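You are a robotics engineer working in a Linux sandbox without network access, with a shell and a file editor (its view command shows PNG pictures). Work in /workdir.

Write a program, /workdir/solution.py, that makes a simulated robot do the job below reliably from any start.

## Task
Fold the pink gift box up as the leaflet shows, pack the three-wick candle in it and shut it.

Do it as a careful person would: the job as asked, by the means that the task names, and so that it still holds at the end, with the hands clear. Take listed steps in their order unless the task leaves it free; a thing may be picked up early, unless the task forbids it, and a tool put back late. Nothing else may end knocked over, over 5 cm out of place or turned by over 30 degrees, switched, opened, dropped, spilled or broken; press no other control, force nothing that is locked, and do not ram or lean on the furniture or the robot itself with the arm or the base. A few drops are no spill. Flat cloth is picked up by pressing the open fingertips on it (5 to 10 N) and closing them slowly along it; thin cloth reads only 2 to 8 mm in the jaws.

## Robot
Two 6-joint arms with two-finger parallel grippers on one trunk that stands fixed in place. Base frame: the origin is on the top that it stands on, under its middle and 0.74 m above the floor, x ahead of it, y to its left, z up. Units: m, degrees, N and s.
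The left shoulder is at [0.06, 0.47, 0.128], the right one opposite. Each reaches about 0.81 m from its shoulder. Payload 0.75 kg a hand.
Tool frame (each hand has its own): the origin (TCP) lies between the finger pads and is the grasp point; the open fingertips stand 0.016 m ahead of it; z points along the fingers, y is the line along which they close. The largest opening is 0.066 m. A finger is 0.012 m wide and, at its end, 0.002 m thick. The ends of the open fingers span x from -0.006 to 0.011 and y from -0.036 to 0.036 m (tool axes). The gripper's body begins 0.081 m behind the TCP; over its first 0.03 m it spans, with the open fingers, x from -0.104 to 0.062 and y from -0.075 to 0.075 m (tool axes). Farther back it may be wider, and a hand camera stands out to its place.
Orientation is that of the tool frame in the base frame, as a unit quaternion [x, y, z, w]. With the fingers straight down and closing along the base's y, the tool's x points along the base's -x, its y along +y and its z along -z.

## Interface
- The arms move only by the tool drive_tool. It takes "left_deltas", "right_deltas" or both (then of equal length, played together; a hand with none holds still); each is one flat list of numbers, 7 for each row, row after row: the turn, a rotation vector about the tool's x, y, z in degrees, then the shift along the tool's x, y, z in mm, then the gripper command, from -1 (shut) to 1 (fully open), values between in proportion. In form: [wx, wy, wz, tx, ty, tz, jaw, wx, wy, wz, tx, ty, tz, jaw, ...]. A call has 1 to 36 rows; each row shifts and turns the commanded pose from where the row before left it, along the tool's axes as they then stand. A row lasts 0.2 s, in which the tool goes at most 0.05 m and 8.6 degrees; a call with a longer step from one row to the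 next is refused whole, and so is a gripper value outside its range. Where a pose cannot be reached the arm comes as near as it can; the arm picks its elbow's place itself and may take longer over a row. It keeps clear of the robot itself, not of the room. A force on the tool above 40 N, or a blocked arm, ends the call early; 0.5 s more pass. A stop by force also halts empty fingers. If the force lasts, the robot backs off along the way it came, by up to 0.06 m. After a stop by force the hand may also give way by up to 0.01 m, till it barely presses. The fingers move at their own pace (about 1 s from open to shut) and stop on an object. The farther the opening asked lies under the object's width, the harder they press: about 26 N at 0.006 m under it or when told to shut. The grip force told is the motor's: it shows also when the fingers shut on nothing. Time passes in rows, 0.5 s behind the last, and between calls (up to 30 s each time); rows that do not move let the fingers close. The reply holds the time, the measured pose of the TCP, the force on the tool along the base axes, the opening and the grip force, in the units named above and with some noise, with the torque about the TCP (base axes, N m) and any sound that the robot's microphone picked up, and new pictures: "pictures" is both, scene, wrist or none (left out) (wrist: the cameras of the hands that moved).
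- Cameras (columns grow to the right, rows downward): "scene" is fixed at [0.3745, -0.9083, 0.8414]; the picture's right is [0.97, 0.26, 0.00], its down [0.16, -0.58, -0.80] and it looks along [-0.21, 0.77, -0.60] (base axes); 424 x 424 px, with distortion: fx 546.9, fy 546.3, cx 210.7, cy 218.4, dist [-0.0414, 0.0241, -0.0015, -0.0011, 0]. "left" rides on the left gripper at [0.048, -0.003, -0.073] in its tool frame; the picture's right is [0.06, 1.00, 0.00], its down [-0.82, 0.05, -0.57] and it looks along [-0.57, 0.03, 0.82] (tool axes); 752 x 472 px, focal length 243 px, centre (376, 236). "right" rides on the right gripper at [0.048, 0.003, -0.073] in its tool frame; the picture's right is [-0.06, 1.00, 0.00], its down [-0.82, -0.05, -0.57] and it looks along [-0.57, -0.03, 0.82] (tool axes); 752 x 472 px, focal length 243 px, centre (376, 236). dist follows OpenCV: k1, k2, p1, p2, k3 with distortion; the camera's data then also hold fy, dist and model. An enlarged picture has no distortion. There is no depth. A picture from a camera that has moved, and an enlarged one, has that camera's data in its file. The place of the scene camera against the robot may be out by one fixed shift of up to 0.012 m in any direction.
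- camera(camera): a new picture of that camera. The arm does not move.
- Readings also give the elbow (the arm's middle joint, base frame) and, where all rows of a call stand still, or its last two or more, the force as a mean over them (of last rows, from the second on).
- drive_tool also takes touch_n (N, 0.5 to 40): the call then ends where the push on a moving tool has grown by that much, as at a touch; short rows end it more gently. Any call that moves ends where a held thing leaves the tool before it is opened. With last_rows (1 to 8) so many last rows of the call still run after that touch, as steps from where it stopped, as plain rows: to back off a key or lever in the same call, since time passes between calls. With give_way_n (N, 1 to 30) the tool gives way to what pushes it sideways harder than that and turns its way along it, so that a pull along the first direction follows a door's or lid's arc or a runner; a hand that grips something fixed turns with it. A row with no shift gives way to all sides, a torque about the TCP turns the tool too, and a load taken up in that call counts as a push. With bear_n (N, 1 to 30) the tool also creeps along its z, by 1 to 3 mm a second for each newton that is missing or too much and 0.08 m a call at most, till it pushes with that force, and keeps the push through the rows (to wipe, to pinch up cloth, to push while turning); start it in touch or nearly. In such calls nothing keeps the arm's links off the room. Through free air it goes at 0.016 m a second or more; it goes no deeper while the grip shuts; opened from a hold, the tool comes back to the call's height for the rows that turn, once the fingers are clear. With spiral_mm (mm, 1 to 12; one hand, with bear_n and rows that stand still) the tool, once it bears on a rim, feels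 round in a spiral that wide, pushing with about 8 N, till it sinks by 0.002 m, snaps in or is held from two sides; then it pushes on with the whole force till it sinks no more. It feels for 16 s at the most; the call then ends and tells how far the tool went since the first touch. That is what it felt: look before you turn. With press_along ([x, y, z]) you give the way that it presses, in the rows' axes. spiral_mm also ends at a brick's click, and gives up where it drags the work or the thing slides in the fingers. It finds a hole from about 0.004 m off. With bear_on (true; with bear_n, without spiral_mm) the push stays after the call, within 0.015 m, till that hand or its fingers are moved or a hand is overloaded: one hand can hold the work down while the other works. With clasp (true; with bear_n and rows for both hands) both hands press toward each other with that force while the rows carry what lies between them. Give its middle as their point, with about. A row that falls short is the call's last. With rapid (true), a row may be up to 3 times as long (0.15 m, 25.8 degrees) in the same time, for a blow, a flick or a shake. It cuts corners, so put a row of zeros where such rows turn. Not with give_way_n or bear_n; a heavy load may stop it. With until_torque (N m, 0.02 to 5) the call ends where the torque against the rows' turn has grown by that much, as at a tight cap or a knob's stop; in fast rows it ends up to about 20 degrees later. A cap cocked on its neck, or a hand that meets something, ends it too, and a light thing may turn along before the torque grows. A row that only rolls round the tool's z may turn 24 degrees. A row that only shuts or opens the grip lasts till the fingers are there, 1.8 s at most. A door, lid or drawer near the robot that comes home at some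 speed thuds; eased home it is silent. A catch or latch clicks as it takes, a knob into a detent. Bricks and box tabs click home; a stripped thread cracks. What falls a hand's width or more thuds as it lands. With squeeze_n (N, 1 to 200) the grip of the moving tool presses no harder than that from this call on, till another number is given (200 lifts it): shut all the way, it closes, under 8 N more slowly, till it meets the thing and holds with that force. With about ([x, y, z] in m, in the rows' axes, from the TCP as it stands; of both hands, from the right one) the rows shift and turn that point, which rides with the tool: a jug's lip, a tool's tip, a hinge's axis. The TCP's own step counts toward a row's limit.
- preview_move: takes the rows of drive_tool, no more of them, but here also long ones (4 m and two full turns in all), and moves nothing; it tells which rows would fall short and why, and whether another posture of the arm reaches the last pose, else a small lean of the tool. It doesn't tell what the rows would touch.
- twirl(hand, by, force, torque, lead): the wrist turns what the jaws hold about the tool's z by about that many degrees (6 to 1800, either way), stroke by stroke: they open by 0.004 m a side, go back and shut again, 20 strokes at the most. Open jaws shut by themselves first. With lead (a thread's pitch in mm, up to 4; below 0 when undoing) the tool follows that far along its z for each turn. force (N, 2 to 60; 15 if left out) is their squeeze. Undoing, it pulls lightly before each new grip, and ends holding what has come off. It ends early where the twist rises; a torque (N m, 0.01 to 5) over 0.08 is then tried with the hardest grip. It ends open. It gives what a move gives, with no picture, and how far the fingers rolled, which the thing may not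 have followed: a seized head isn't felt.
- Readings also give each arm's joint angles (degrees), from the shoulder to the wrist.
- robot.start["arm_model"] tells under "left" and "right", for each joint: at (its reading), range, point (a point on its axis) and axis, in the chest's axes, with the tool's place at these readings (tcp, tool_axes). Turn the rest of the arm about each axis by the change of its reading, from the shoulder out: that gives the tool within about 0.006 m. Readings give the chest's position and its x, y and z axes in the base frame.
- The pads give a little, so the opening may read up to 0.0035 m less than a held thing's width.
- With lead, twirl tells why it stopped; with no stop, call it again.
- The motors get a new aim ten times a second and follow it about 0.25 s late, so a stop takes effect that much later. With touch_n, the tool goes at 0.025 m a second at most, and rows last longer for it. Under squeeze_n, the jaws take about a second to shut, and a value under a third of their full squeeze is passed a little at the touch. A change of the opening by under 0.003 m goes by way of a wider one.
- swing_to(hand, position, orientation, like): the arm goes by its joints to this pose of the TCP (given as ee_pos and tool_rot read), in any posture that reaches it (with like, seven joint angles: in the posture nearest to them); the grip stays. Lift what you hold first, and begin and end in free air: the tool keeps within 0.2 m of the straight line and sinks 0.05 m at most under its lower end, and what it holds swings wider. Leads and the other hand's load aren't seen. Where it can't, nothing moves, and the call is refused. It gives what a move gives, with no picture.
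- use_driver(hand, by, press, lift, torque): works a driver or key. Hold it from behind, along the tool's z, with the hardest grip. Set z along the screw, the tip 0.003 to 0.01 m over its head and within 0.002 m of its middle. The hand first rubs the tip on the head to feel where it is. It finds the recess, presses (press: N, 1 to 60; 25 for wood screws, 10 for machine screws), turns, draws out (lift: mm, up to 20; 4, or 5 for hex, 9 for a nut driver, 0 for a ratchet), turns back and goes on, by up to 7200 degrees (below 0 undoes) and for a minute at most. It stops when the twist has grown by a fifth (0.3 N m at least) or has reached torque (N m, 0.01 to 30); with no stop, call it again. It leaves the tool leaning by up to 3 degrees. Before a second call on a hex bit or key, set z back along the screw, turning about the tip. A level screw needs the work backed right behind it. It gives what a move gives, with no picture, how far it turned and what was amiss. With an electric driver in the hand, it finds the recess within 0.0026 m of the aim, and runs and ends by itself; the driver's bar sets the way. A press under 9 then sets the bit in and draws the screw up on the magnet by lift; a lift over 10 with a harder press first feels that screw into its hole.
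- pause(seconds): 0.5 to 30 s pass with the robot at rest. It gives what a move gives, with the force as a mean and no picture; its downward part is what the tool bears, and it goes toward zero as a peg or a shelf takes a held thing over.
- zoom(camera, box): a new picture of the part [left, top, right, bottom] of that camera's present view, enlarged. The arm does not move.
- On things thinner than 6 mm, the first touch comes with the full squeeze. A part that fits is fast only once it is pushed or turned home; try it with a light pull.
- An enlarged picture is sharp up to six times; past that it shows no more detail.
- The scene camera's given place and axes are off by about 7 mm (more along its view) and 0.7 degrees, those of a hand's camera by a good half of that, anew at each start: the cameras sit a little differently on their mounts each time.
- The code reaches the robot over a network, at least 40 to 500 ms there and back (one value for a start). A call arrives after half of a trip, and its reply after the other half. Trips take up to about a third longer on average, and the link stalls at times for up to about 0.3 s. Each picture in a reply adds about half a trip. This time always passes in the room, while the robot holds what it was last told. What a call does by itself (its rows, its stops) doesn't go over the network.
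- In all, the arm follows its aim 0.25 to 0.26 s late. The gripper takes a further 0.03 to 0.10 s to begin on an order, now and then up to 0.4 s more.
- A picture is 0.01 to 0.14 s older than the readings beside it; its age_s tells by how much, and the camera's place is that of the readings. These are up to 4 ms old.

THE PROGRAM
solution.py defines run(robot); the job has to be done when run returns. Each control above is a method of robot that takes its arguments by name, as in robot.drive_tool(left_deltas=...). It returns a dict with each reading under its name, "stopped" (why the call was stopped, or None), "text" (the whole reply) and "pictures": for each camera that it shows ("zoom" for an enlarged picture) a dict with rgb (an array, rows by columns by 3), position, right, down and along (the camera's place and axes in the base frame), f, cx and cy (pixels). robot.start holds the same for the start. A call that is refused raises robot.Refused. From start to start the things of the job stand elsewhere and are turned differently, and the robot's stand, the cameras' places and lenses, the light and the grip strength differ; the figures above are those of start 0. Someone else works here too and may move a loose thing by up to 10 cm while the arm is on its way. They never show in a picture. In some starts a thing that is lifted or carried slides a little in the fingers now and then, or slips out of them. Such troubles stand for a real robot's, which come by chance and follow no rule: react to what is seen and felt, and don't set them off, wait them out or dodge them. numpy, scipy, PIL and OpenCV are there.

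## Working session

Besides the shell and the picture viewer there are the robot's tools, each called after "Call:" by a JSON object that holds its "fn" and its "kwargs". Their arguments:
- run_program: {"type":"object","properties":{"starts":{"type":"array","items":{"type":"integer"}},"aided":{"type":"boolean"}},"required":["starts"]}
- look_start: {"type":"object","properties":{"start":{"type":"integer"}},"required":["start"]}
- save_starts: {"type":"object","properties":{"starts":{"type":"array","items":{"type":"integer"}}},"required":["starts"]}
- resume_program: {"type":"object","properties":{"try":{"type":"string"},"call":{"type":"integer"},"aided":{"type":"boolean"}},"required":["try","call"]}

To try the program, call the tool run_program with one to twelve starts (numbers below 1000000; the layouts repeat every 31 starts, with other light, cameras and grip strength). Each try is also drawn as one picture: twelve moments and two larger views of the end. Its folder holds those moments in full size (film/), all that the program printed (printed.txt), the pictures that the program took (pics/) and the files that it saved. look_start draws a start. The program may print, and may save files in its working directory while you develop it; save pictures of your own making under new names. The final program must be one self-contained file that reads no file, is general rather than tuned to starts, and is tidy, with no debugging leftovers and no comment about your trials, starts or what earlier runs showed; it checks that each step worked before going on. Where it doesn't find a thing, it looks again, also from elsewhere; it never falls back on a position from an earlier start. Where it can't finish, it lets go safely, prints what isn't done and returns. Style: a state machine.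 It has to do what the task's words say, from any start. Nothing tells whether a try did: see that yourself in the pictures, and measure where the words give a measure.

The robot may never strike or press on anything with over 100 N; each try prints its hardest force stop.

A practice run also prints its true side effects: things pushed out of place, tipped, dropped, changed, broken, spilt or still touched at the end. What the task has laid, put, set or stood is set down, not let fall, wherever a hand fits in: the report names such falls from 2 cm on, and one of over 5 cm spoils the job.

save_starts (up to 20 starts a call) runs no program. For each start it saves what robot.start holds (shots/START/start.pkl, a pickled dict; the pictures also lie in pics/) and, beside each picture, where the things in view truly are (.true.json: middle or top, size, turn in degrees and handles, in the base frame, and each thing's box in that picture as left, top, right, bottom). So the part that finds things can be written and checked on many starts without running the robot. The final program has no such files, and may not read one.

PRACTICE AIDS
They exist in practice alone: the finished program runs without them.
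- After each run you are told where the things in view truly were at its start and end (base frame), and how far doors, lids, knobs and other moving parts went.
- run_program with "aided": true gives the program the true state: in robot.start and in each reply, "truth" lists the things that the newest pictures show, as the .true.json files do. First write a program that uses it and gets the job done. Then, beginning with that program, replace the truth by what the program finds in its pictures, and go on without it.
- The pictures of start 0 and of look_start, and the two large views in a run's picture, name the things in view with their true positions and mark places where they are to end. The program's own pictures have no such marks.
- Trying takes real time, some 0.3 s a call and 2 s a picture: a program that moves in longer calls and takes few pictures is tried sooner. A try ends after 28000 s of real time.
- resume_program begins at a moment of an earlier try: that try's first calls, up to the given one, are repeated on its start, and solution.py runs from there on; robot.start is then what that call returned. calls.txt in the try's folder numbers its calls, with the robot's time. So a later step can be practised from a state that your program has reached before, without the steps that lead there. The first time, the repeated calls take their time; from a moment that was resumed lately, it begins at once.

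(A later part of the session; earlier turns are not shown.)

```bash
cd /workdir; cat src/a_base.py src/b_box.py src/d_rig.py
```

```text
"""Folds the pink gift box, packs the three-wick candle in it and shuts it.

Lengths are in mm, angles in degrees (joint angles in radians), forces in N. The box frame has its origin under
the middle of the box's floor, u toward the front wall and v toward the left wall. Moves are written for the left
hand and mirrored for the right one.
"""
import re
from collections import Counter
from contextlib import contextmanager
from dataclasses import dataclass, replace

import cv2
import numpy as np
from scipy.optimize import least_squares
from scipy.spatial.transform import Rotation

LEFT, RIGHT = 'left', 'right'
HANDS = (LEFT, RIGHT)
SIDE = {LEFT: 1, RIGHT: -1}
OTHER = {LEFT: RIGHT, RIGHT: LEFT}
X, Y, Z = np.eye(3)
rad, deg, norm = np.radians, np.degrees, np.linalg.norm


class Trouble(Exception):
    """A step did not go as it should."""


# ---------------------------------------------------------------------------------------------------- geometry

def sin(angle):
    return np.sin(rad(angle))


def cos(angle):
    return np.cos(rad(angle))


def vec(*parts):
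    return np.array(parts, float)


def unit(vectors):
    return vectors / (norm(vectors, axis=-1, keepdims=True) + 1e-12)


def rot(vector):
    """The matrix of a rotation vector given in radians."""
    return cv2.Rodrigues(np.asarray(vector, float))[0]


def rotvec(matrix):
    return Rotation.from_matrix(matrix).as_rotvec()


def pose(axes=np.eye(3), origin=(0, 0, 0)):
    frame = np.eye(4)
    frame[:3, :3], frame[:3, 3] = axes, origin
    return frame


def place(x, y, turn):
    """A frame that lies on the table."""
    return pose(rot(Z * rad(turn)), (x, y, 0))


def heading(frame):
    return deg(np.arctan2(frame[1, 0], frame[0, 0]))


def inverse(frame):
    return pose(frame[:3, :3].T, -frame[:3, :3].T @ frame[:3, 3])


def carry(frame, points):
    return np.asarray(points, float) @ frame[:3, :3].T + frame[:3, 3]


def nudged(frame, step):
    """The frame shifted by step[:3] and turned about its own origin by step[3:] degrees."""
    return pose(rot(rad(step[3:])) @ frame[:3, :3], frame[:3, 3] + step[:3])


def offset(frame, start):
    """The step by which start is nudged into frame."""
    return np.r_[frame[:3, 3] - start[:3, 3], deg(rotvec(frame[:3, :3] @ start[:3, :3].T))]


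# --------------------------------------------------------------------------------------------------- arm model

SHOULDER = {hand: vec(60, 470 * SIDE[hand], 128) for hand in HANDS}
FLANGE = np.array([[0., 0, 1], [0, 1, 0], [-1, 0, 0]])
TIP = vec(4.5, 0, 16)
STIFFNESS = vec(43, 265, 227, 10.4, 37, 10.4)
FRICTION = rad([[-.2, -1.7, -.8, -.2, -.2, -.25], [.2, -.15, .3, .2, .3, .2]])


def forward(hand, q):
    """The tool's pose at these joint angles."""
    upper = rot(Z * q[0]) @ rot(Y * q[1])
    fore = upper @ rot(Y * (q[2] - np.pi / 2))
    wrist = fore @ rot(X * q[3]) @ rot(Y * q[4]) @ rot(X * q[5])
    return pose(wrist @ FLANGE, SHOULDER[hand] + upper @ (60, 0, 300) + fore[:, 0] * 300 + wrist[:, 0] * 200)


def postures(hand, tool):
    """The joint angles that reach a pose of the tool: with the wrist bent down, and with it bent up."""
    wrist = tool[:3, 3] - 200 * tool[:3, 2] - SHOULDER[hand]
    upper, crook = np.hypot(60, 300), np.arctan2(60, 300)
    reach = min(norm(wrist), upper + 299.9)
    waist = np.arctan2(wrist[1], wrist[0])
    shoulder = (np.arctan2(norm(wrist[:2]), wrist[2]) - crook
                - np.arccos((upper ** 2 + reach ** 2 - 300 ** 2) / (2 * upper * reach)))
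    elbow = np.pi + crook - np.arccos((upper ** 2 + 300 ** 2 - reach ** 2) / (2 * upper * 300))
    m = (rot(Z * waist) @ rot(Y * (shoulder + elbow - np.pi / 2))).T @ tool[:3, :3] @ FLANGE.T
    return [vec(waist, shoulder, elbow, np.arctan2(s * m[1, 0], -s * m[2, 0]),
                s * np.arccos(np.clip(m[0, 0], -1, 1)), np.arctan2(s * m[0, 1], s * m[0, 2])) for s in (1, -1)]


def nearest_posture(hand, tool, near):
    return min(postures(hand, tool), key=lambda q: abs(q - near).sum())


def jacobian(hand, q):
    """Motion of the fingertips (m, radians) for a radian of each joint."""
    tool = forward(hand, q)
    columns = []
    for step in np.eye(6) * 1e-5:
        change = (forward(hand, q + step) - tool) * 1e5
        spin = change[:3, :3] @ tool[:3, :3].T
        columns.append([*carry(change, TIP) / 1000, spin[2, 1], spin[0, 2], spin[1, 0]])
    return np.array(columns).T


# --------------------------------------------------------------------------------------------------- box model

def box_panels():
    """For each panel: its parent, a point of its crease, the way it points from there and its outline, all flat."""
    def both_halves(half):
        return half + [(u, -v) for u, v in half[::-1]]

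    panels = {
        'floor': (None, (0, 0), (1, 0), both_halves([(54, 88.3), (-54, 88.3)])),
        'front': ('floor', (54, 0), (1, 0), both_halves([(96, 2), (97.5, 6), (101, 9.5), (106, 11), (106, 85.3),
                                                         (54, 85.3)])),
        'back': ('floor', (-54, 0), (-1, 0), both_halves([(-54, 85.3), (-107, 85.3)])),
        'lid': ('back', (-107, 0), (-1, 0), both_halves([(-107, 77), (-211.7, 77)])),
        'tuck': ('lid', (-211.7, 0), (-1, 0), both_halves([(-211.7, 73.3), (-236, 73.3), (-244, 71.5),
                                                           (-251.5, 66.5), (-256, 60), (-258, 52)]))}
    ear = [(56.5, 85), (103.8, 85), (102.3, 109), (88.3, 134), (60, 134), (56.5, 130.5)]
    wing = [(-109.5, 77), (-110.5, 85), (-114, 92), (-120, 99), (-128, 106), (-140, 114), (-153, 121.3),
            (-189, 121.3), (-204.5, 77)]
    inner = [(50.5, 148.1), (48, 198), (38, 198), (38, 201), (18, 201), (18, 198)]
    for side, sign in SIDE.items():
        for name, parent, crease, outline in (
                ('front ear', 'front', 85, ear),
                ('back ear', 'back', 85, [(-u, v) for u, v in ear[::-1]]),
                ('wing', 'lid', 77, wing),
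                ('outer', 'floor', 88.3, [(55, 88.3), (55, 141.3), (-55, 141.3), (-55, 88.3)]),
                ('top', f'{side} outer', 141.3, [(50.5, 141.3), (50.5, 148.1), (-50.5, 148.1), (-50.5, 141.3)]),
                ('inner', f'{side} top', 148.1, inner + [(-u, v) for u, v in inner[::-1]])):
            panels[f'{side} {name}'] = (parent, (0, crease * sign), (0, sign),
                                        [(u, v * sign) for u, v in outline[::sign]])
    return panels


PANELS = box_panels()
NAMES = list(PANELS)
CREASES = NAMES[1:]
FLAT = dict.fromkeys(CREASES, 0.)
CREASE_POINT = np.array([(*point, 1.5) for _, point, _, _ in PANELS.values()])
CREASE_AXIS = np.array([(way[1], -way[0], 0.) for _, _, way, _ in PANELS.values()])
PARENT = [NAMES.index(parent or 'floor') for parent, *_ in PANELS.values()]
CANDLE = vec(125, 52, 34)


def folded(angles):
    """For each panel, the frame that takes its flat outline to its place in the box frame."""
    frames = [np.eye(4)]
    for k, name in enumerate(CREASES, 1):
        turn = rot(CREASE_AXIS[k] * rad(angles[name]))
        frames.append(frames[PARENT[k]] @ pose(turn, CREASE_POINT[k] - turn @ CREASE_POINT[k]))
    return np.array(frames)


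def panel_chart():
    """The number of the panel at each half millimetre of the flat blank; -1 beside it."""
    chart = np.full((1200, 1200), -1, 'i2')
    for k, (*_, outline) in enumerate(PANELS.values()):
        cv2.fillPoly(chart, [np.round(np.array(outline)[:, ::-1] * 2 + 600).astype('i4')], k)
    return chart


CHART = panel_chart()


def panel_at(points):
    index = np.clip(np.round(points[..., :2] * 2 + 600), 0, 1199).astype(int)
    return CHART[index[..., 0], index[..., 1]]


def along_outline(outline, spacing):
    """Evenly spread points of a counter-clockwise outline, and the outward normal at each."""
    points, normals = [], []
    for start, end in zip(np.array(outline, float), np.roll(outline, -1, 0)):
        count = max(1, round(norm(end - start) / spacing))
        points += [(*start + (end - start) * (k + .5) / count, 0) for k in range(count)]
        normals += [np.cross((*unit(end - start), 0), Z)] * count
    return np.array(points), np.array(normals)


def rim_samples():
    """Points on all panels' rims: place, normal, panel, and the crease that they lie on (0 on a cut edge)."""
    samples = []
    for k, (*_, outline) in enumerate(PANELS.values()):
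        points, normals = along_outline(outline, 4)
        beside = panel_at(points + .8 * normals)
        crease = [k if j == PARENT[k] else j if j > 0 and PARENT[j] == k else 0 for j in beside]
        samples.append((points, normals, np.full(len(points), k), crease))
    return [np.concatenate(column) for column in zip(*samples)]


def turned_by():
    """Table of which crease (column) moves which panel (row)."""
    table = np.eye(len(NAMES))
    for k in range(1, len(NAMES)):
        table[k] += table[PARENT[k]]
    return table[:, 1:]


RIM, RIM_NORMAL, RIM_PANEL, RIM_CREASE = rim_samples()
TURNED_BY = turned_by()
FACE = np.array([(u, v, 1.5) for u in range(-250, 110, 14) for v in range(-196, 200, 14)])
FACE = FACE[panel_at(FACE) >= 0]


@dataclass
class Box:
    """Where the box is, and how far each crease is folded."""
    frame: np.ndarray
    angles: dict

    def bent(self, angles):
        return Box(self.frame, {**self.angles, **angles})

    def panels(self):
        return self.frame @ folded(self.angles)

    def face_points(self):
        return on_panels(self.panels()[panel_at(FACE)], FACE)


def apart(frame, other):
    """By about how much the box's walls stand elsewhere in one frame than in the other."""
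    return norm(offset(frame, other) * (1, 1, 0, 0, 0, 2))


def on_panels(frames, points):
    return np.einsum('nij,nj->ni', frames[:, :3, :3], points) + frames[:, :3, 3]


# ------------------------------------------------------------------------------------------------------ motion

FULL_GRIP = 200


def tool_axes(along, toward):
    """Tool axes with z along the first vector and x as near as can be to the second."""
    z = unit(np.asarray(along, float))
    x = unit(toward - z * (z @ toward))
    return np.column_stack([x, np.cross(z, x), z])


def lean(frontward, outward, camera=180):
    """Fingers down, the wrist leaning to the front and outward, the hand's camera on the side of this azimuth."""
    return tool_axes((-np.tan(rad(frontward)), -np.tan(rad(outward)), -1), vec(cos(camera), sin(camera), 0))


def slant(azimuth, tilt, roll):
    """Fingers down, the wrist leaning toward an azimuth, then rolled from where the camera is on that side."""
    return rot(Z * rad(azimuth)) @ rot(Y * rad(tilt)) @ np.diag([1., -1, -1]) @ rot(Z * rad(roll))


@dataclass
class Aim:
    """The place between the fingertips, the tool's axes, the opening, and the force and torque (N m) to exert."""
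    point: np.ndarray
    axes: np.ndarray
    gap: float
    push: np.ndarray = (0, 0, 0)
    twist: np.ndarray = (0, 0, 0)

    def __post_init__(self):
        self.point, self.push, self.twist = vec(*self.point), vec(*self.push), vec(*self.twist)

    def tool(self):
        return pose(self.axes, self.point - self.axes @ TIP)

    def but(self, **changes):
        return replace(self, **changes)

    def by(self, *shift):
        return self.but(point=self.point + shift)

    def drawn_back(self, distance):
        return self.by(*-distance * self.axes[:, 2])

    def pressing(self, force):
        return self.but(push=-force * Z, twist=(0, 0, 0))

    def toward(self, other, share):
        point, gap, push, twist = (getattr(self, name) * (1 - share) + getattr(other, name) * share
                                   for name in ('point', 'gap', 'push', 'twist'))
        return Aim(point, self.axes @ rot(rotvec(self.axes.T @ other.axes) * share), gap, push, twist)

    def of(self, hand):
        """The same aim for that hand: mirrored if it is the right one."""
        mirror = np.diag([1., SIDE[hand], 1])
        return Aim(mirror @ self.point, mirror @ self.axes @ mirror, self.gap, mirror @ self.push,
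                   SIDE[hand] * mirror @ self.twist)

    def within(self, frame):
        axes = frame[:3, :3]
        return Aim(carry(frame, self.point), axes @ self.axes, self.gap, axes @ self.push, axes @ self.twist)

    def rows_to(self, other, step, turn):
        """How many rows the way to the other aim takes."""
        return int(np.ceil(max(1, norm(other.point - self.point) / step, norm(other.push - self.push) / 2,
                               abs(other.gap - self.gap) / max(step / 2, 5),
                               deg(norm(rotvec(self.axes.T @ other.axes))) / turn)))


class Arm:
    """One arm: its readings, how they are off, and what it was last told."""

    def __init__(self, hand, start):
        self.hand = hand
        self.bias, self.shift, self.friction = np.zeros(6), np.zeros(3), FRICTION.copy()
        self.take(start)
        self.mount = inverse(self.reading) @ given_camera(start['pictures'][hand])
        self.settle(min(66, self.opening))

    def take(self, reply):
        """Keeps this arm's readings."""
        hand, sign = self.hand, -SIDE[self.hand]
        self.reading = pose(Rotation.from_quat(reply[f'{hand}_tool_rot']).as_matrix(),
                            np.array(reply[f'{hand}_ee_pos']) * 1000)
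        angles = rad(np.delete(reply[f'{hand}_joint angles'], 2)) * (sign, 1, 1, sign, 1, sign)
        self.q = nearest_posture(hand, self.reading, angles)
        self.opening = reply[f'{hand}_opening'] * 1000

    def tool(self, q):
        """The true pose of the tool at these joint readings."""
        return pose(origin=self.shift) @ forward(self.hand, q + self.bias)

    def camera(self, q):
        return self.tool(q) @ self.mount

    def halt(self):
        """After a stop the robot holds the arm where it stands, with an allowance for its sag."""
        self.command = forward(self.hand, self.q + FRICTION.mean(0))

    def settle(self, gap):
        """Takes the place where the arm stands for its aim."""
        self.halt()
        self.goal, self.lead, self.aim = self.q, np.full(6, .5), self.aim_at(self.q, gap)

    def aim_at(self, q, gap):
        tool = self.tool(q)
        return Aim(carry(tool, TIP), tool[:3, :3], gap)

    def joints_for(self, aim, near):
        return nearest_posture(self.hand, pose(origin=-self.shift) @ aim.tool(), near + self.bias) - self.bias

    def step_to(self, aim):
        """The change of the commanded pose that brings the soft joints to the aim against friction and load."""
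        q = self.joints_for(aim, self.goal)
        motion = jacobian(self.hand, q)
        self.lead = np.clip(self.lead + (q - self.goal) / rad(.12), 0, 1)
        if aim.push[2] < -4.5:
            self.lead[1:3] = motion[2, 1:3] < 0
        low, high = self.friction
        before = self.command
        self.goal, self.aim = q, aim
        self.command = forward(self.hand, q + low + (high - low) * self.lead
                               + motion.T @ np.r_[aim.push, aim.twist] / STIFFNESS)
        return inverse(before) @ self.command

    def learn_friction(self, goals):
        """After a free move through these goals, moves the friction's limits by what each joint fell short."""
        run = np.zeros(6)
        for change in np.diff(goals, axis=0):
            run = np.where(change * run < 0, 0, run) + change
        short = np.clip(self.goal - self.q, -rad(.6), rad(.6))
        for joint in np.flatnonzero(abs(run) > rad(1)):
            self.friction[int(run[joint] > 0), joint] += .4 * short[joint]


class Mover:
    """Moves the arms through aims that are given in a working frame, as for the left hand."""

    def __init__(self, robot):
        self.robot = robot
        self.arms = {hand: Arm(hand, robot.start) for hand in HANDS}
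        self.frame = np.eye(4)
        self.heard = ''
        self.stops = 0

    def call(self, control, **arguments):
        """Uses one of the robot's controls, and keeps what it reads and hears."""
        try:
            reply = getattr(self.robot, control)(**arguments)
        except self.robot.Refused as refusal:
            raise Trouble(f'{control} was refused: {refusal}')
        for hand, arm in self.arms.items():
            if f'{hand}_ee_pos' in reply:
                arm.take(reply)
            if reply['stopped']:
                arm.halt()
        self.heard += ''.join(line for line in reply['text'].split('\n') if 'heard' in line)
        return reply

    def after_stop(self, reason, gaps, free):
        """Takes up the work again after a stop of the hands with these openings; tells whether it was harmless."""
        for hand, gap in gaps.items():
            self.arms[hand].settle(gap)
        harmless = 'left the tool' in reason
        self.stops += .4 if harmless else 9 if free else 3
        if self.stops > 8:
            raise Trouble(reason)
        for hand, arm in self.arms.items():
            if arm.aim.push.any():
                self.play({hand: [arm.aim]})
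        return harmless

    def now(self, hand):
        return self.arms[hand].aim.within(inverse(self.frame)).of(hand)

    def reached(self, hand):
        """Where the hand truly is, as an aim."""
        arm = self.arms[hand]
        return arm.aim_at(arm.q, arm.opening).within(inverse(self.frame)).of(hand)

    def placed(self, hand, aim):
        return aim.of(hand).within(self.frame)

    def can_reach(self, hand, aim):
        """Whether the arm gets straight to the aim, with some room to spare toward its own foot."""
        arm, aim = self.arms[hand], self.placed(hand, aim)
        aim = aim.by(*MARGIN * unit((SHOULDER[hand] - aim.point) * (1, 1, 0)))
        step = inverse(arm.command) @ forward(hand, arm.joints_for(aim, arm.goal))
        row = [*deg(rotvec(step[:3, :3])), *step[:3, 3], aim.gap / 33 - 1]
        return 'fall short' not in self.call('preview_move', **{f'{hand}_deltas': row})['text']

    def swing(self, hand, aim, wrist_up=False):
        """Goes to a pose in free air by the joints."""
        arm, aim, sign = self.arms[hand], self.placed(hand, aim), -SIDE[hand]
        options = postures(hand, aim.tool())
        q = arm.joints_for(aim, options[1] if wrist_up else min(options, key=lambda option: abs(option[3])))
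        command = forward(hand, q)
        while reason := self.call('swing_to', hand=hand, position=(command[:3, 3] / 1000).tolist(),
                                  orientation=Rotation.from_matrix(command[:3, :3]).as_quat().tolist(),
                                  like=np.insert(deg(q) * (sign, 1, 1, sign, 1, sign), 2, 0).tolist())['stopped']:
            self.after_stop(reason, {hand: arm.aim.gap}, free=True)
        arm.command, arm.goal, arm.lead, arm.aim = command, q, np.full(6, .5), aim.but(gap=arm.aim.gap)

    def path(self, hand, aims, step=25, turn=6):
        """One aim in the base frame for each row of the way through the aims."""
        way, start = [], self.arms[hand].aim
        for aim in aims:
            end = self.placed(hand, aim)
            count = start.rows_to(end, step, turn)
            way += [start.toward(end, (k + 1) / count) for k in range(count)]
            start = end
        return way

    def play(self, ways, free=False, **options):
        """Drives each hand along its way; after a stop, goes on from where the hands stand."""
        length = max(map(len, ways.values()))
        ways = {hand: way + way[-1:] * (length - len(way)) for hand, way in ways.items()}
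        rows, origin = {hand: [] for hand in ways}, []
        goals = {hand: [self.arms[hand].goal] for hand in ways}
        for index in range(length):
            steps = {hand: self.arms[hand].step_to(way[index]) for hand, way in ways.items()}
            parts = 1 + int(max(max(norm(s[:3, 3]) / 48, deg(norm(rotvec(s[:3, :3]))) / 8.4) for s in steps.values()))
            origin += [index] * parts
            for hand, step in steps.items():
                turn, jaw = rotvec(step[:3, :3]) / parts, np.clip(ways[hand][index].gap / 33 - 1, -1, 1)
                rows[hand] += [[*deg(turn), *rot(-turn * k) @ step[:3, 3] / parts, jaw] for k in range(parts)]
                goals[hand].append(self.arms[hand].goal)
        for first in range(0, len(origin), 36):
            reply = self.call('drive_tool', **options,
                              **{f'{hand}_deltas': np.ravel(rows[hand][first:first + 36]).tolist() for hand in ways})
            if reply['stopped']:
                row = re.search(r'row (\d+)', reply['stopped'])
                index = origin[min(first + int(row[1]) - 1, len(origin) - 1)] if row else length - 1
                harmless = self.after_stop(reply['stopped'], {hand: way[index].gap for hand, way in ways.items()}, free)
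                if index + 1 == length and not harmless:
                    return reply
                return self.play({hand: way[index + 1:] or way[-1:] for hand, way in ways.items()}, **options)
        for hand in ways if free else ():
            self.arms[hand].learn_friction(goals[hand])
        return reply

    def go(self, hand, *aims, step=25, turn=6, **options):
        return self.play({hand: self.path(hand, aims, step, turn)}, **options)

    def go_both(self, aims, step=25, free=False):
        self.play({hand: self.path(hand, [aim], step) for hand, aim in aims.items()}, free)

    def glide(self, hand, *aims):
        """Goes through free air, easing in at the end."""
        *way, end = self.path(hand, aims, 30, 7)
        last = way[-1] if way else self.arms[hand].aim
        self.play({hand: way + [last.toward(end, share) for share in (.6, .9, 1)]}, free=True)

    def work(self, hand, *aims, step=8, turn=4):
        """Moves one hand while the other, which holds the card, takes up its push."""
        way, holder = self.path(hand, aims, step, turn), self.arms[OTHER[hand]].aim
        counter = [-.8 * aim.push * (1, 1, 0) for aim in way]
        self.play({hand: way, OTHER[hand]: [
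            holder.but(push=force + holder.push * Z, twist=np.cross(aim.point - holder.point, force) * Z / 1000)
            for aim, force in zip(way, counter)]})

    def ride(self, aims, goal, step=14):
        """Moves what the hands hold or push at these aims from the working frame to the goal."""
        start, change = self.frame, offset(goal, self.frame)
        count = 1 + int(max(norm(change[:3]) / step, abs(change[5]) / 4,
                            *(self.now(hand).rows_to(aim, step, 4) for hand, aim in aims.items())))
        ways = {hand: [self.now(hand).toward(aim, share).of(hand).within(nudged(start, change * share))
                       for share in np.linspace(0, 1, count + 1)[1:]] for hand, aim in aims.items()}
        self.frame = goal
        self.play(ways)

    def touch(self, hand, aim):
        """Goes down from the aim until a fingertip stands."""
        depth = 0
        while depth > -7:
            self.go(hand, aim.by(0, 0, depth).pressing(5), step=4)
            before, depth = depth, self.reached(hand).point[2] - aim.point[2]
            if depth > before - 1.2:
                return
        raise Trouble('the fingertip found nothing to stand on')

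    def lift_off(self, hand, rise, *then):
        """Takes the push off a fingertip where it has got to, lifts it, and goes on by these shifts."""
        aim = self.now(hand).pressing(0)
        aim = aim.but(point=(*self.reached(hand).point[:2], aim.point[2]))
        self.go(hand, aim, aim.by(0, 0, 12), step=12)
        self.go(hand, aim.by(0, 0, rise), *(aim.by(0, 0, rise).by(*shift) for shift in then))
```

```bash
cd /workdir; sed -n 1,400p src/f_steps.py
```

```text
# ----------------------------------------------------------------------------------------- steps: the flat blank

WALLS = {'front': 1, 'back': -1}
STATION = {'front': place(172, -10, 8), 'back': place(217, -45, 48)}
BENCH = place(215, 0, 0)
TOURS = ([Aim((30, 150, 120), lean(0, 25, 90), 66), Aim((-10, 140, 105), lean(-15, 33, 55), 66),
          Aim((50, 135, 110), lean(20, 15, 120), 66), Aim((0, 135, 115), lean(3, 6, 175), 66),
          Aim((0, 140, 100), lean(-14, 25, 215), 66)],
         [Aim((40, 140, 100), lean(22, 30, 110), 66), Aim((30, 125, 90), lean(0, 5, 150), 66),
          Aim((-10, 130, 85), lean(10, 40, 190), 66), Aim((10, 120, 90), lean(-12, 15, 225), 66),
          Aim((20, 125, 100), lean(4, 30, 262), 66)])


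def find_blank(rig):
    """Finds the flat blank roughly from the hands' places of rest, and then surveys it."""
    rig.rest(*sorted(HANDS, key=lambda hand: rig.now(hand).point[1]))
    middle = Box(BENCH, FLAT)
    views = rig.hand_views(HANDS) + [rig.scene_view(middle.face_points(), 200)]
    rig.believe(search_box(middle, views, 208, 180))
    rig.survey(TOURS[min(len(rig.blanks), 1)])


def survey_again(rig):
    """Surveys the blank where it has been slid to, which also refines the model of the arms."""
    rig.survey(TOURS[1])


def drag_blank(rig):
    """Slides the blank to where its front wall is raised, with a fingertip on each side wall."""
    start = heading(rig.frame)
    goal = place(*STATION['front'][:2, 3], start + np.clip(heading(STATION['front']) - start, -60, 60))
    spread = np.clip(125 * np.tan(rad(start + heading(goal)) / 2), -40, 40)
    aims = {hand: Aim((spread * SIDE[hand], 125, 3), lean(20, 8), 0) for hand in HANDS}
    for hand in HANDS:
        rig.swing(hand, aims[hand].by(0, 0, 120))
    rig.confirm(RIGHT)
    rig.go_both({hand: aim.by(0, 0, 12) for hand, aim in aims.items()})
    pressed = {hand: aim.pressing(5) for hand, aim in aims.items()}
    rig.go_both(pressed, step=6)
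    rig.ride(pressed, goal)
    lag = {hand: np.clip(aim.point - rig.reached(hand).point, (-16, -3, 0), (16, 3, 0)) for hand, aim in aims.items()}
    rig.go_both({hand: aim.by(*lag[hand]) for hand, aim in pressed.items()}, step=6)
    ends = {hand: aim.but(point=(*rig.reached(hand).point[:2], 3)) for hand, aim in aims.items()}
    rig.go_both({hand: aim.by(0, 0, 14) for hand, aim in ends.items()}, step=12)
    rig.go_both({hand: aim.by(0, 0, 120) for hand, aim in ends.items()})
    rig.look()


def straddle(pin, tilt, gap=66):
    """The inner fingertip at pin, the outer one gap farther out and raised by tilt."""
    return Aim(pin + vec(0, cos(tilt), sin(tilt)) * gap / 2, tool_axes((0, sin(tilt), -cos(tilt)), -X), gap)


def tip_heights(rig, hand):
    """Heights of the inner and the outer fingertip."""
    aim = rig.reached(hand)
    half = aim.axes[:, 1] * np.sign(aim.axes[1, 1]) * aim.gap / 2
    return aim.point[2] - half[2], aim.point[2] + half[2]


def flip_ear(rig, wall, hand=RIGHT):
    """Pins a flat wall with one finger and turns its ear up by the edge with the other, so that it stays raised."""
    pin = vec(74 * WALLS[wall], 75, 0)
    aim = straddle(pin + 6.6 * Z, -5.7)
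    rig.swing(hand, aim.by(0, 0, 70))
    rig.confirm(hand)
    rig.glide(hand, aim.by(0, 0, 7))
    rig.touch(hand, aim)
    table = tip_heights(rig, hand)[1]
    aim = straddle(pin + (table + 3) * Z, 1)
    rig.go(hand, aim.by(0, 0, 6), step=6, turn=3)
    rig.touch(hand, aim)
    pin[2] = tip_heights(rig, hand)[0]
    level, rig.table_level = deg((table + .2 - pin[2]) / 66), pin[2] - 3
    for attempt in range(2):
        if attempt:
            rig.go(hand, straddle(pin, level).by(0, 0, 40))
            rig.glide(hand, straddle(pin, level).by(0, 0, 7))
            rig.go(hand, straddle(pin, level), step=4)
        rig.go(hand, straddle(pin, level).pressing(8), step=4, turn=1)
        rig.play({hand: [rig.placed(hand, straddle(pin, level, 60).pressing(8).but(gap=40))] * 5}, squeeze_n=4.5)
        gap = rig.arms[hand].opening
        if gap > 50:
            way = [straddle(pin, tilt, gap - less).pressing(8).but(gap=40) for tilt, less in ((19, 1), (38, 3))]
            rig.go(hand, *way, step=3, turn=2.5)
        held, aim = rig.arms[hand].opening >= 46, rig.now(hand).pressing(0).but(gap=66)
        rig.play({hand: [rig.placed(hand, aim.by(0, 0, rise)) for rise in (0, 0, 4, 8)]}, squeeze_n=FULL_GRIP)
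        rig.go(hand, aim.drawn_back(15).by(0, 0, 18), straddle(pin + 60 * Z, 10), step=15)
        if held:
            break
    rig.look({f'{hand} {wall} ear': 19 if held else 8})


def fingertip(corner, axes, gap, side, push=(0, 0, 0)):
    """The aim at which the fingertip on the side v = side has its lowest corner there."""
    tip = corner + axes[:, 0] * 5.5 * np.clip(axes[2, 0] * 8, -1, 1)
    return Aim(tip - axes[:, 1] * np.sign(axes[1, 1] * side) * gap / 2, axes, gap, push)


def poke(corner, axes, way, force=0):
    """The aim at which the shut fingertips' corner that leads along the way is there, pushing with that force."""
    return Aim(corner - axes[:, :2] @ (np.clip(way @ axes[:, :2] * 5, -1, 1) * (5.5, 1.5)), axes, 0, force * way)


def wall_ways(wall, angle):
    """The way up a wall at this angle, and the way that it moves as it is raised farther."""
    sign = WALLS[wall]
    return vec(sign * cos(angle), 0, sin(angle)), vec(-sign * sin(angle), 0, cos(angle))


def on_ear(rig, wall, angle, gap=0, force=0):
    """The fingers astride the ear of a wall at this angle; the ear turns as the wall rises, to spare the wrist."""
    up, onward = wall_ways(wall, angle)
    ear, skew = np.interp(angle, (0, 30, 90, 135, 153), (48, 43, 0, -25, -35)), 26.5 - WALLS[wall] / 2
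    along = Y * cos(ear) + onward * sin(ear)
    return Aim(vec(54 * WALLS[wall], 85, 1.5 + rig.table_level) + 24 * up + 14 * along,
               tool_axes(-along * cos(skew) - up * sin(skew), -up), gap).pressing(force)


def raise_wall(rig, wall, hand=RIGHT):
    """Takes a wall by its raised ear and folds it well past upright, so that it springs back to about upright."""
    other, pinch = OTHER[hand], on_ear(rig, wall, 0)

    def under(v, height):
        return fingertip(vec(78 * WALLS[wall], v, rig.table_level + height), pinch.axes, 32, 1)

    rig.swing(hand, under(150, 45), wrist_up=True)
    pin = Aim((5, 0, 4), slant(70, 25, -150 if wall == 'front' else -125), 0)
    rig.swing(other, pin.by(10, 30, 120))
    rig.glide(other, pin.by(0, 0, 60), pin.by(0, 0, 10))
    rig.go(other, pin, pin.pressing(7), step=6)
    rig.confirm(hand)
    rig.glide(hand, under(150, 6))
    rig.go(hand, under(142, 2), under(120, 2.5), pinch.but(gap=20), step=5)
    rig.go(hand, pinch, step=10)
    rig.lift_off(other, 90, (40, 160, 40))
    if rig.arms[hand].opening < .8:
        rig.box = rig.box.bent({f'{hand} {wall} ear': 0})
        raise Trouble(f'the ear of the {wall} wall is not between the fingers')
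    rig.go(hand, *(on_ear(rig, wall, angle, force=2) for angle in (15, 30, 45, 60, 75, 90, 105, 120, 130)),
           on_ear(rig, wall, 138, force=4), step=6, turn=4)
    if wall == 'back' and rig.arms[hand].opening > .8:
        return press_back_wall(rig, hand)
    rig.go(hand, *(on_ear(rig, wall, angle, force=force) for angle, force in ((142, 5), (135, 3), (110, 2), (88, 2))),
           step=8, turn=5)
    aim = on_ear(rig, wall, 88, gap=30)
    rig.go(hand, aim, aim.drawn_back(40), aim.drawn_back(45).by(0, 0, 60), step=12)
    rig.look({wall: 72, f'{hand} {wall} ear': 2, f'{other} {wall} ear': 0})


def press_back_wall(rig, hand):
    """Presses the back wall, which this hand holds folded over, on down with both hands, and lets it come back."""
    other = OTHER[hand]
    axes = {hand: lean(-10, 24, 250), other: lean(-6, 16, 205)}

    def on_wall(angle, axes, force=0, off=0):
        up, onward = wall_ways('back', angle)
        return poke(vec(-54, 48, 1.5) + 45 * up - onward * (1.5 + off), axes, onward).pressing(force)

    def following(angle):
        return lean(np.interp(angle, (95, 150), (-33, -10)), np.interp(angle, (95, 150), (0, 24)), 250)

    rig.swing(other, on_wall(136, axes[other]).by(20, 60, 100))
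    rig.glide(other, on_wall(136, axes[other], off=12))
    rig.go(other, on_wall(138, axes[other], 3), step=5)
    aim = rig.now(hand).pressing(0).but(gap=24)
    rig.go(hand, aim, aim.drawn_back(35), aim.drawn_back(45).by(0, 0, 60), step=12)
    rig.swing(hand, on_wall(138, axes[hand]).by(-20, 50, 100))
    rig.glide(hand, on_wall(138, axes[hand], off=10))
    for angle, force in ((150, 6), (158, 9), (152, 2), (164, 9), (150, 3)):
        rig.go_both({each: on_wall(angle, axes[each], force) for each in HANDS}, step=4)
    rig.lift_off(other, 80, (110, 120, 40))
    rig.go(hand, *(on_wall(angle, following(angle), 1) for angle in (135, 120, 105)), on_wall(92, following(92)),
           on_wall(85, following(85), off=12), step=8)
    aim = on_wall(85, following(85), off=20)
    rig.go(hand, aim.by(0, 10, 30), aim.by(-10, 130, 50).but(axes=lean(-15, 0, 250)),
           aim.by(80, 170, 70).but(axes=lean(0, 10, 250)))
    rig.look({'back': 90, f'{hand} back ear': -26, f'{other} back ear': -26})


# ---------------------------------------------------------------------------------------- steps: ears and sides

def let_go(rig):
    """Takes the hand that holds the box, if there is one, off it and to its place of rest."""
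    hand, rig.holder = rig.holder, None
    if hand:
        aim = rig.now(hand).pressing(0)
        loose = aim.but(gap=30).by(4, 0, 0)
        rig.go(hand, aim, loose, loose.drawn_back(60).by(4, 0, 0), loose.drawn_back(100).by(30, 50, 0), step=20)
        rig.rest(hand)


def hold(rig, hand, goal=BENCH):
    """Slides the box to the goal and holds it down there: by its front wall or, once it is packed, by a side."""
    late = rig.packed
    grip = Aim((22, 85, 42), lean(25, 0), 0) if late else Aim((54, 38, 29.5), lean(0, 25, 270), 0)
    if rig.holder != hand:
        let_go(rig)
        out = 0 if late else 28 * cos(rig.box.angles['front'])
        astride = grip.by(out, 0, 0).but(gap=30 if late else 44)
        rig.swing(hand, astride.drawn_back(100))
        rig.confirm(hand)
        rig.glide(hand, astride.drawn_back(40), astride)
        rig.go(hand, grip.by(out / 2, 0, 0), step=14)
        if rig.arms[hand].opening < .8:
            raise Trouble('the wall is not between the fingers')
        rig.holder = hand
    elif apart(rig.frame, goal) < 25:
        return
    if not late or apart(rig.frame, goal) > 20:
        rig.ride({hand: grip}, goal)
    rig.go(hand, grip.by(0, 0, -1).pressing(6), step=4)
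    rig.look({} if late else {'front': 90})


def slide_to_back_station(rig):
    """Slides the box to where its lid clears the robot's trunk as the back wall rises."""
    hold(rig, RIGHT, STATION['back'])
    let_go(rig)
    rig.look({'front': 73})


def fold_ear(rig, hand, wall):
    """Pushes an ear in, well past its place, and lets it come back."""
    hold(rig, OTHER[hand])
    up, inward = wall_ways(wall, rig.box.angles[wall])

    def behind(angle, force=0, reach=34, off=5):
        """The shut fingertips behind the ear at this angle."""
        def at(*values):
            return np.interp(angle, (-35, 0, 75, 150), values)

        axes = (lean(at(24, 20, 5, -10), at(15, 15, 22, 14)) if wall == 'front' else
                lean(at(2, 8, 24, 33), at(40, 38, 31, 20), at(235, 220, 203, 180)))
        along, back = Y * cos(angle) + inward * sin(angle), Y * sin(angle) - inward * cos(angle)
        return Aim(vec(54 * WALLS[wall], 85, 1.5) + 22 * up + reach * along + off * back, axes, 0,
                   -force * back * (1, 1, 0))

    rig.swing(hand, Aim((60, 160, 110), lean(20, 15), 0))
    if wall == 'front':
        rig.glide(hand, behind(-35, 0, 38, 20).by(0, 0, 60), behind(-35, 0, 38, 15))
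    else:
        rig.glide(hand, behind(0, 0, 78, 22).by(60, 0, 30), behind(0, 0, 76, 22).by(0, 0, 10), behind(-35, 0, 70, 12),
                  behind(-35, 0, 40, 12))
    peak = 150 if wall == 'front' else 160
    rig.work(hand, *(behind(angle, .7) for angle in (-30, 0, 30, 60, 90, 115, 135, peak)), step=9)
    rig.work(hand, behind(120), behind(90), behind(80, off=22), step=14)
    rig.go(hand, behind(80, off=40).by(0, 0, 50), behind(80, off=70).by(20, 0, 90))
    rig.look({f'{hand} front ear': 86} if wall == 'front' else {f'{hand} back ear': 78, 'back': 74})


def right_back_wall(rig, hand):
    """Pulls the back wall upright by its ear, so that the ear leaves room for the side to roll over it."""
    hold(rig, OTHER[hand])

    def by_ear(wall, ear, gap, force=0):
        up, onward = wall_ways('back', wall)
        along = Y * cos(ear) + onward * sin(ear)
        return Aim(vec(-54, 85, 1.5) + 33 * up + 27 * along, tool_axes(-up * cos(33) - along * sin(33), -along), gap,
                   force * onward)

    wall, ear = rig.box.angles['back'], rig.box.angles[f'{hand} back ear']
    astride = by_ear(wall, ear, 26)
    rig.swing(hand, astride.drawn_back(80).by(20, 30, 0))
    rig.glide(hand, astride.drawn_back(45), astride)
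    rig.go(hand, astride.but(gap=0), step=20)
    if rig.arms[hand].opening < .8:
        raise Trouble('the ear of the back wall is not between the fingers')
    rig.work(hand, by_ear((wall + 90) / 2, 91, 0, 1), by_ear(94, 91, 0, 2), step=4, turn=3)
    loose = by_ear(92, 86, 24)
    rig.go(hand, loose, loose.drawn_back(50), loose.drawn_back(70).by(10, 60, 10), step=14)
    rig.look({'back': 90, f'{hand} back ear': 79, f'{hand} outer': min(38, rig.box.angles[f'{hand} outer'])})
    rig.most_upright = max(rig.box.angles['back'], 80)


def on_side(outer, top, inner, reach, force=0, gap=50, side=-1, along=0):
    """A fingertip on the back of a side's inner wall, so far from its crease, with the creases at these angles."""
    angle = outer + top + inner
    corner = vec(np.interp(angle, (0, 120, 200, 270), (22, 17, 16, 8)),
                 88.3 + 53 * cos(outer) + 6.8 * cos(outer + top) + reach * cos(angle) + 2 * sin(angle),
                 1.5 + 53 * sin(outer) + 6.8 * sin(outer + top) + reach * sin(angle) - 2 * cos(angle))
    axes = lean(np.interp(angle, (30, 80, 190, 250), (12, 26, 25, 19)),
                np.interp(angle, (40, 80, 120, 180, 235), (45, 40, 22, 12, 4)))
    return fingertip(corner, axes, gap, side,
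                     force * vec(0, -sin(angle), cos(angle)) + along * vec(0, cos(angle), sin(angle)))


def side_creases(hand, *angles):
    return dict(zip((f'{hand} outer', f'{hand} top', f'{hand} inner'), angles))


def raise_side(rig, hand):
    """Tips the box by its front wall to get a finger under a side, and folds that side up and over."""
    other = OTHER[hand]
    hold(rig, other)
    lift, shift = (20, 0) if rig.seated else (30, -4)
    grip = rig.now(other)

    def scoop(angle, depth, rise):
        axes = on_side(angle, 0, 0, 0).axes
        return fingertip(vec(22, 88.3 + 110 * cos(angle), 110 * sin(angle) + rise) + axes[:, 2] * depth, axes, 50, 1)

    def tipped(share):
        return grip.by(shift * share, 0, (lift + 1) * share).pressing(6 * (share < .15))

    start = scoop(0, 19, 16)
    rig.swing(hand, start.by(0, 28, 90))
    rig.glide(hand, start.by(0, 28, 4))
    rig.go(other, tipped(1), step=8)
    rig.go(hand, start, step=6)
    way = rig.path(hand, [scoop(8, 18, 12), scoop(16, 17, 7), scoop(24, 16, 2), scoop(32, 15, 0)], 6, 4)
    rig.play({hand: way, other: [rig.placed(other, tipped(share)) for share in np.linspace(1, 0, len(way) + 1)[1:]]})
    rig.work(hand, *(on_side(*stage, gap=40, side=1) for stage in (
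        (45, 4, 4, 32, 1), (65, 5, 5, 33, 1), (86, 8, 7, 34, 1), (90, 25, 9, 35, 2), (90, 55, 9, 36, 2))), step=6)
    rig.work(hand, *(on_side(*stage, gap=40, side=1) for stage in ((85, 35, 3, 38), (60, 25, 0, 42), (40, 18, 0, 66))),
             step=14)
    rig.go(hand, rig.now(hand).by(0, 30, 40))
    rig.look({**side_creases(hand, 46, 23, 2), 'back': 85})


def on_outer_wall(angle, force=0, off=0):
    """The outer fingertip on a side's outer wall at this angle, the inner one over the rest of that side."""
    up, inward = vec(0, cos(angle), sin(angle)), vec(0, -sin(angle), cos(angle))
    axes = lean(25, np.interp(angle, (45, 90), (40, 25)))
    return fingertip(vec(16, 88.3, 1.5) + 44 * up - (1.5 + off) * inward, axes, 66, 1, force * inward)


def roll_side(rig, hand):
    """Rolls a raised side's inner wall over the ears and squeezes it down against the outer wall."""
    hold(rig, OTHER[hand])
    outer, top, inner = (rig.box.angles[name] for name in side_creases(hand, 0, 0, 0))
    if top + inner < 70:
        outer, top = min(outer, 60), min(top, 30)
        way = [on_side(*stage) for stage in ((outer - 15, top - 4, 0, 66), (outer - 5, top - 2, 0, 34),
                                             (60, 35, 3, 32, 1), (86, 50, 6, 33, 1), (90, 70, 10, 35, 2))]
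    else:
        way = [on_outer_wall(outer, off=10).drawn_back(45), on_outer_wall(outer, off=8),
               on_outer_wall((outer + 90) / 2, 1), on_outer_wall(90, 2)]
    rig.swing(hand, way[0].by(0, 20, 50))
    rig.glide(hand, way[0])
    rig.heard = ''
    rig.work(hand, *way[1:], on_side(90, 90, 12, 37, 2, 48), on_side(90, 90, 30, 39, 2, 44), step=6)
    for inner, gap in ((48, 37), (64, 28), (76, 20)):
        rig.go(hand, on_side(90, 90, inner, 40, 2 * cos(inner), gap, along=2 * sin(inner)), step=5)
    close_side(rig, hand)


def close_side(rig, hand):
    """Squeezes the side between the fingers shut, and rocks the hand inward to draw its tabs into their slots."""
    aim = on_side(90, 90, 90, 40, 0, 10, along=3)
    for gap in (10, 0):
        rig.go(hand, aim.but(gap=gap), step=5)
    rig.go(hand, aim.but(gap=0, axes=rot(X * rad(11)) @ aim.axes).pressing(4), turn=3)
    aim = rig.now(hand).pressing(0).but(gap=40)
    rig.go(hand, aim, aim.by(0, 0, 90), aim.by(20, 70, 110), step=14)
    rig.pressed.discard(hand)
    rig.look({**side_creases(hand, 90, 81, 98), 'back': 86})


def squeeze_side(rig, hand):
    """Squeezes a side again whose tabs have missed their slots."""
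    hold(rig, OTHER[hand])
    aim = on_side(90, 90, 90, 40, 0, 10).but(gap=36)
    rig.swing(hand, aim.by(20, 30, 110))
    rig.glide(hand, aim.by(10, 0, 60), aim)
    close_side(rig, hand)


def seat_side(rig, hand):
    """Presses on a side's ridge until its tabs click into the floor."""
    aim = Aim((8, 82.5, 57), lean(16, 0, 270), 0)
    if rig.holder == hand:
        let_go(rig)
    rig.swing(hand, aim.by(25, 30, 70))
    rig.confirm(hand)
    rig.glide(hand, aim.by(0, 0, 10))
    for force in (5, 10, 13):
        rig.go(hand, aim.pressing(force), step=4)
        if force > 5 and 'click' in rig.heard:
            break
    rig.lift_off(hand, 50, (30, 60, 30))
    (rig.seated if 'click' in rig.heard else rig.pressed).add(hand)
    rig.look({**side_creases(hand, 90, 90, 90), f'{hand} front ear': 90, f'{hand} back ear': 90})


# ------------------------------------------------------------------------------------------- steps: the candle

CANDLE_RIM, CANDLE_NORMAL = oblong(CANDLE[0], CANDLE[1], 12)
WORK_AREA = vec((-99, 100), (50, 120), (90, 220), (140, 222), (150, 300), (200, 340), (400, 340), (400, -370),
                (140, -370), (120, -285), (50, -280), (-99, -150))
ON_TABLE, IN_HAND = (20, 20, 1.5, .7, .7, 10), (10, 10, 4, 4, 4, 3)


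def note_candle(rig, top):
    """Keeps the place of the candle's top, or None, and whether that is within the walls of the folded box."""
    rig.candle = top
    rig.packed = top is not None and len(rig.seated) == 2 and all(abs(carry(inverse(rig.box.frame), top[:3, 3])) < 45)


def find_candle(rig, near=None):
```

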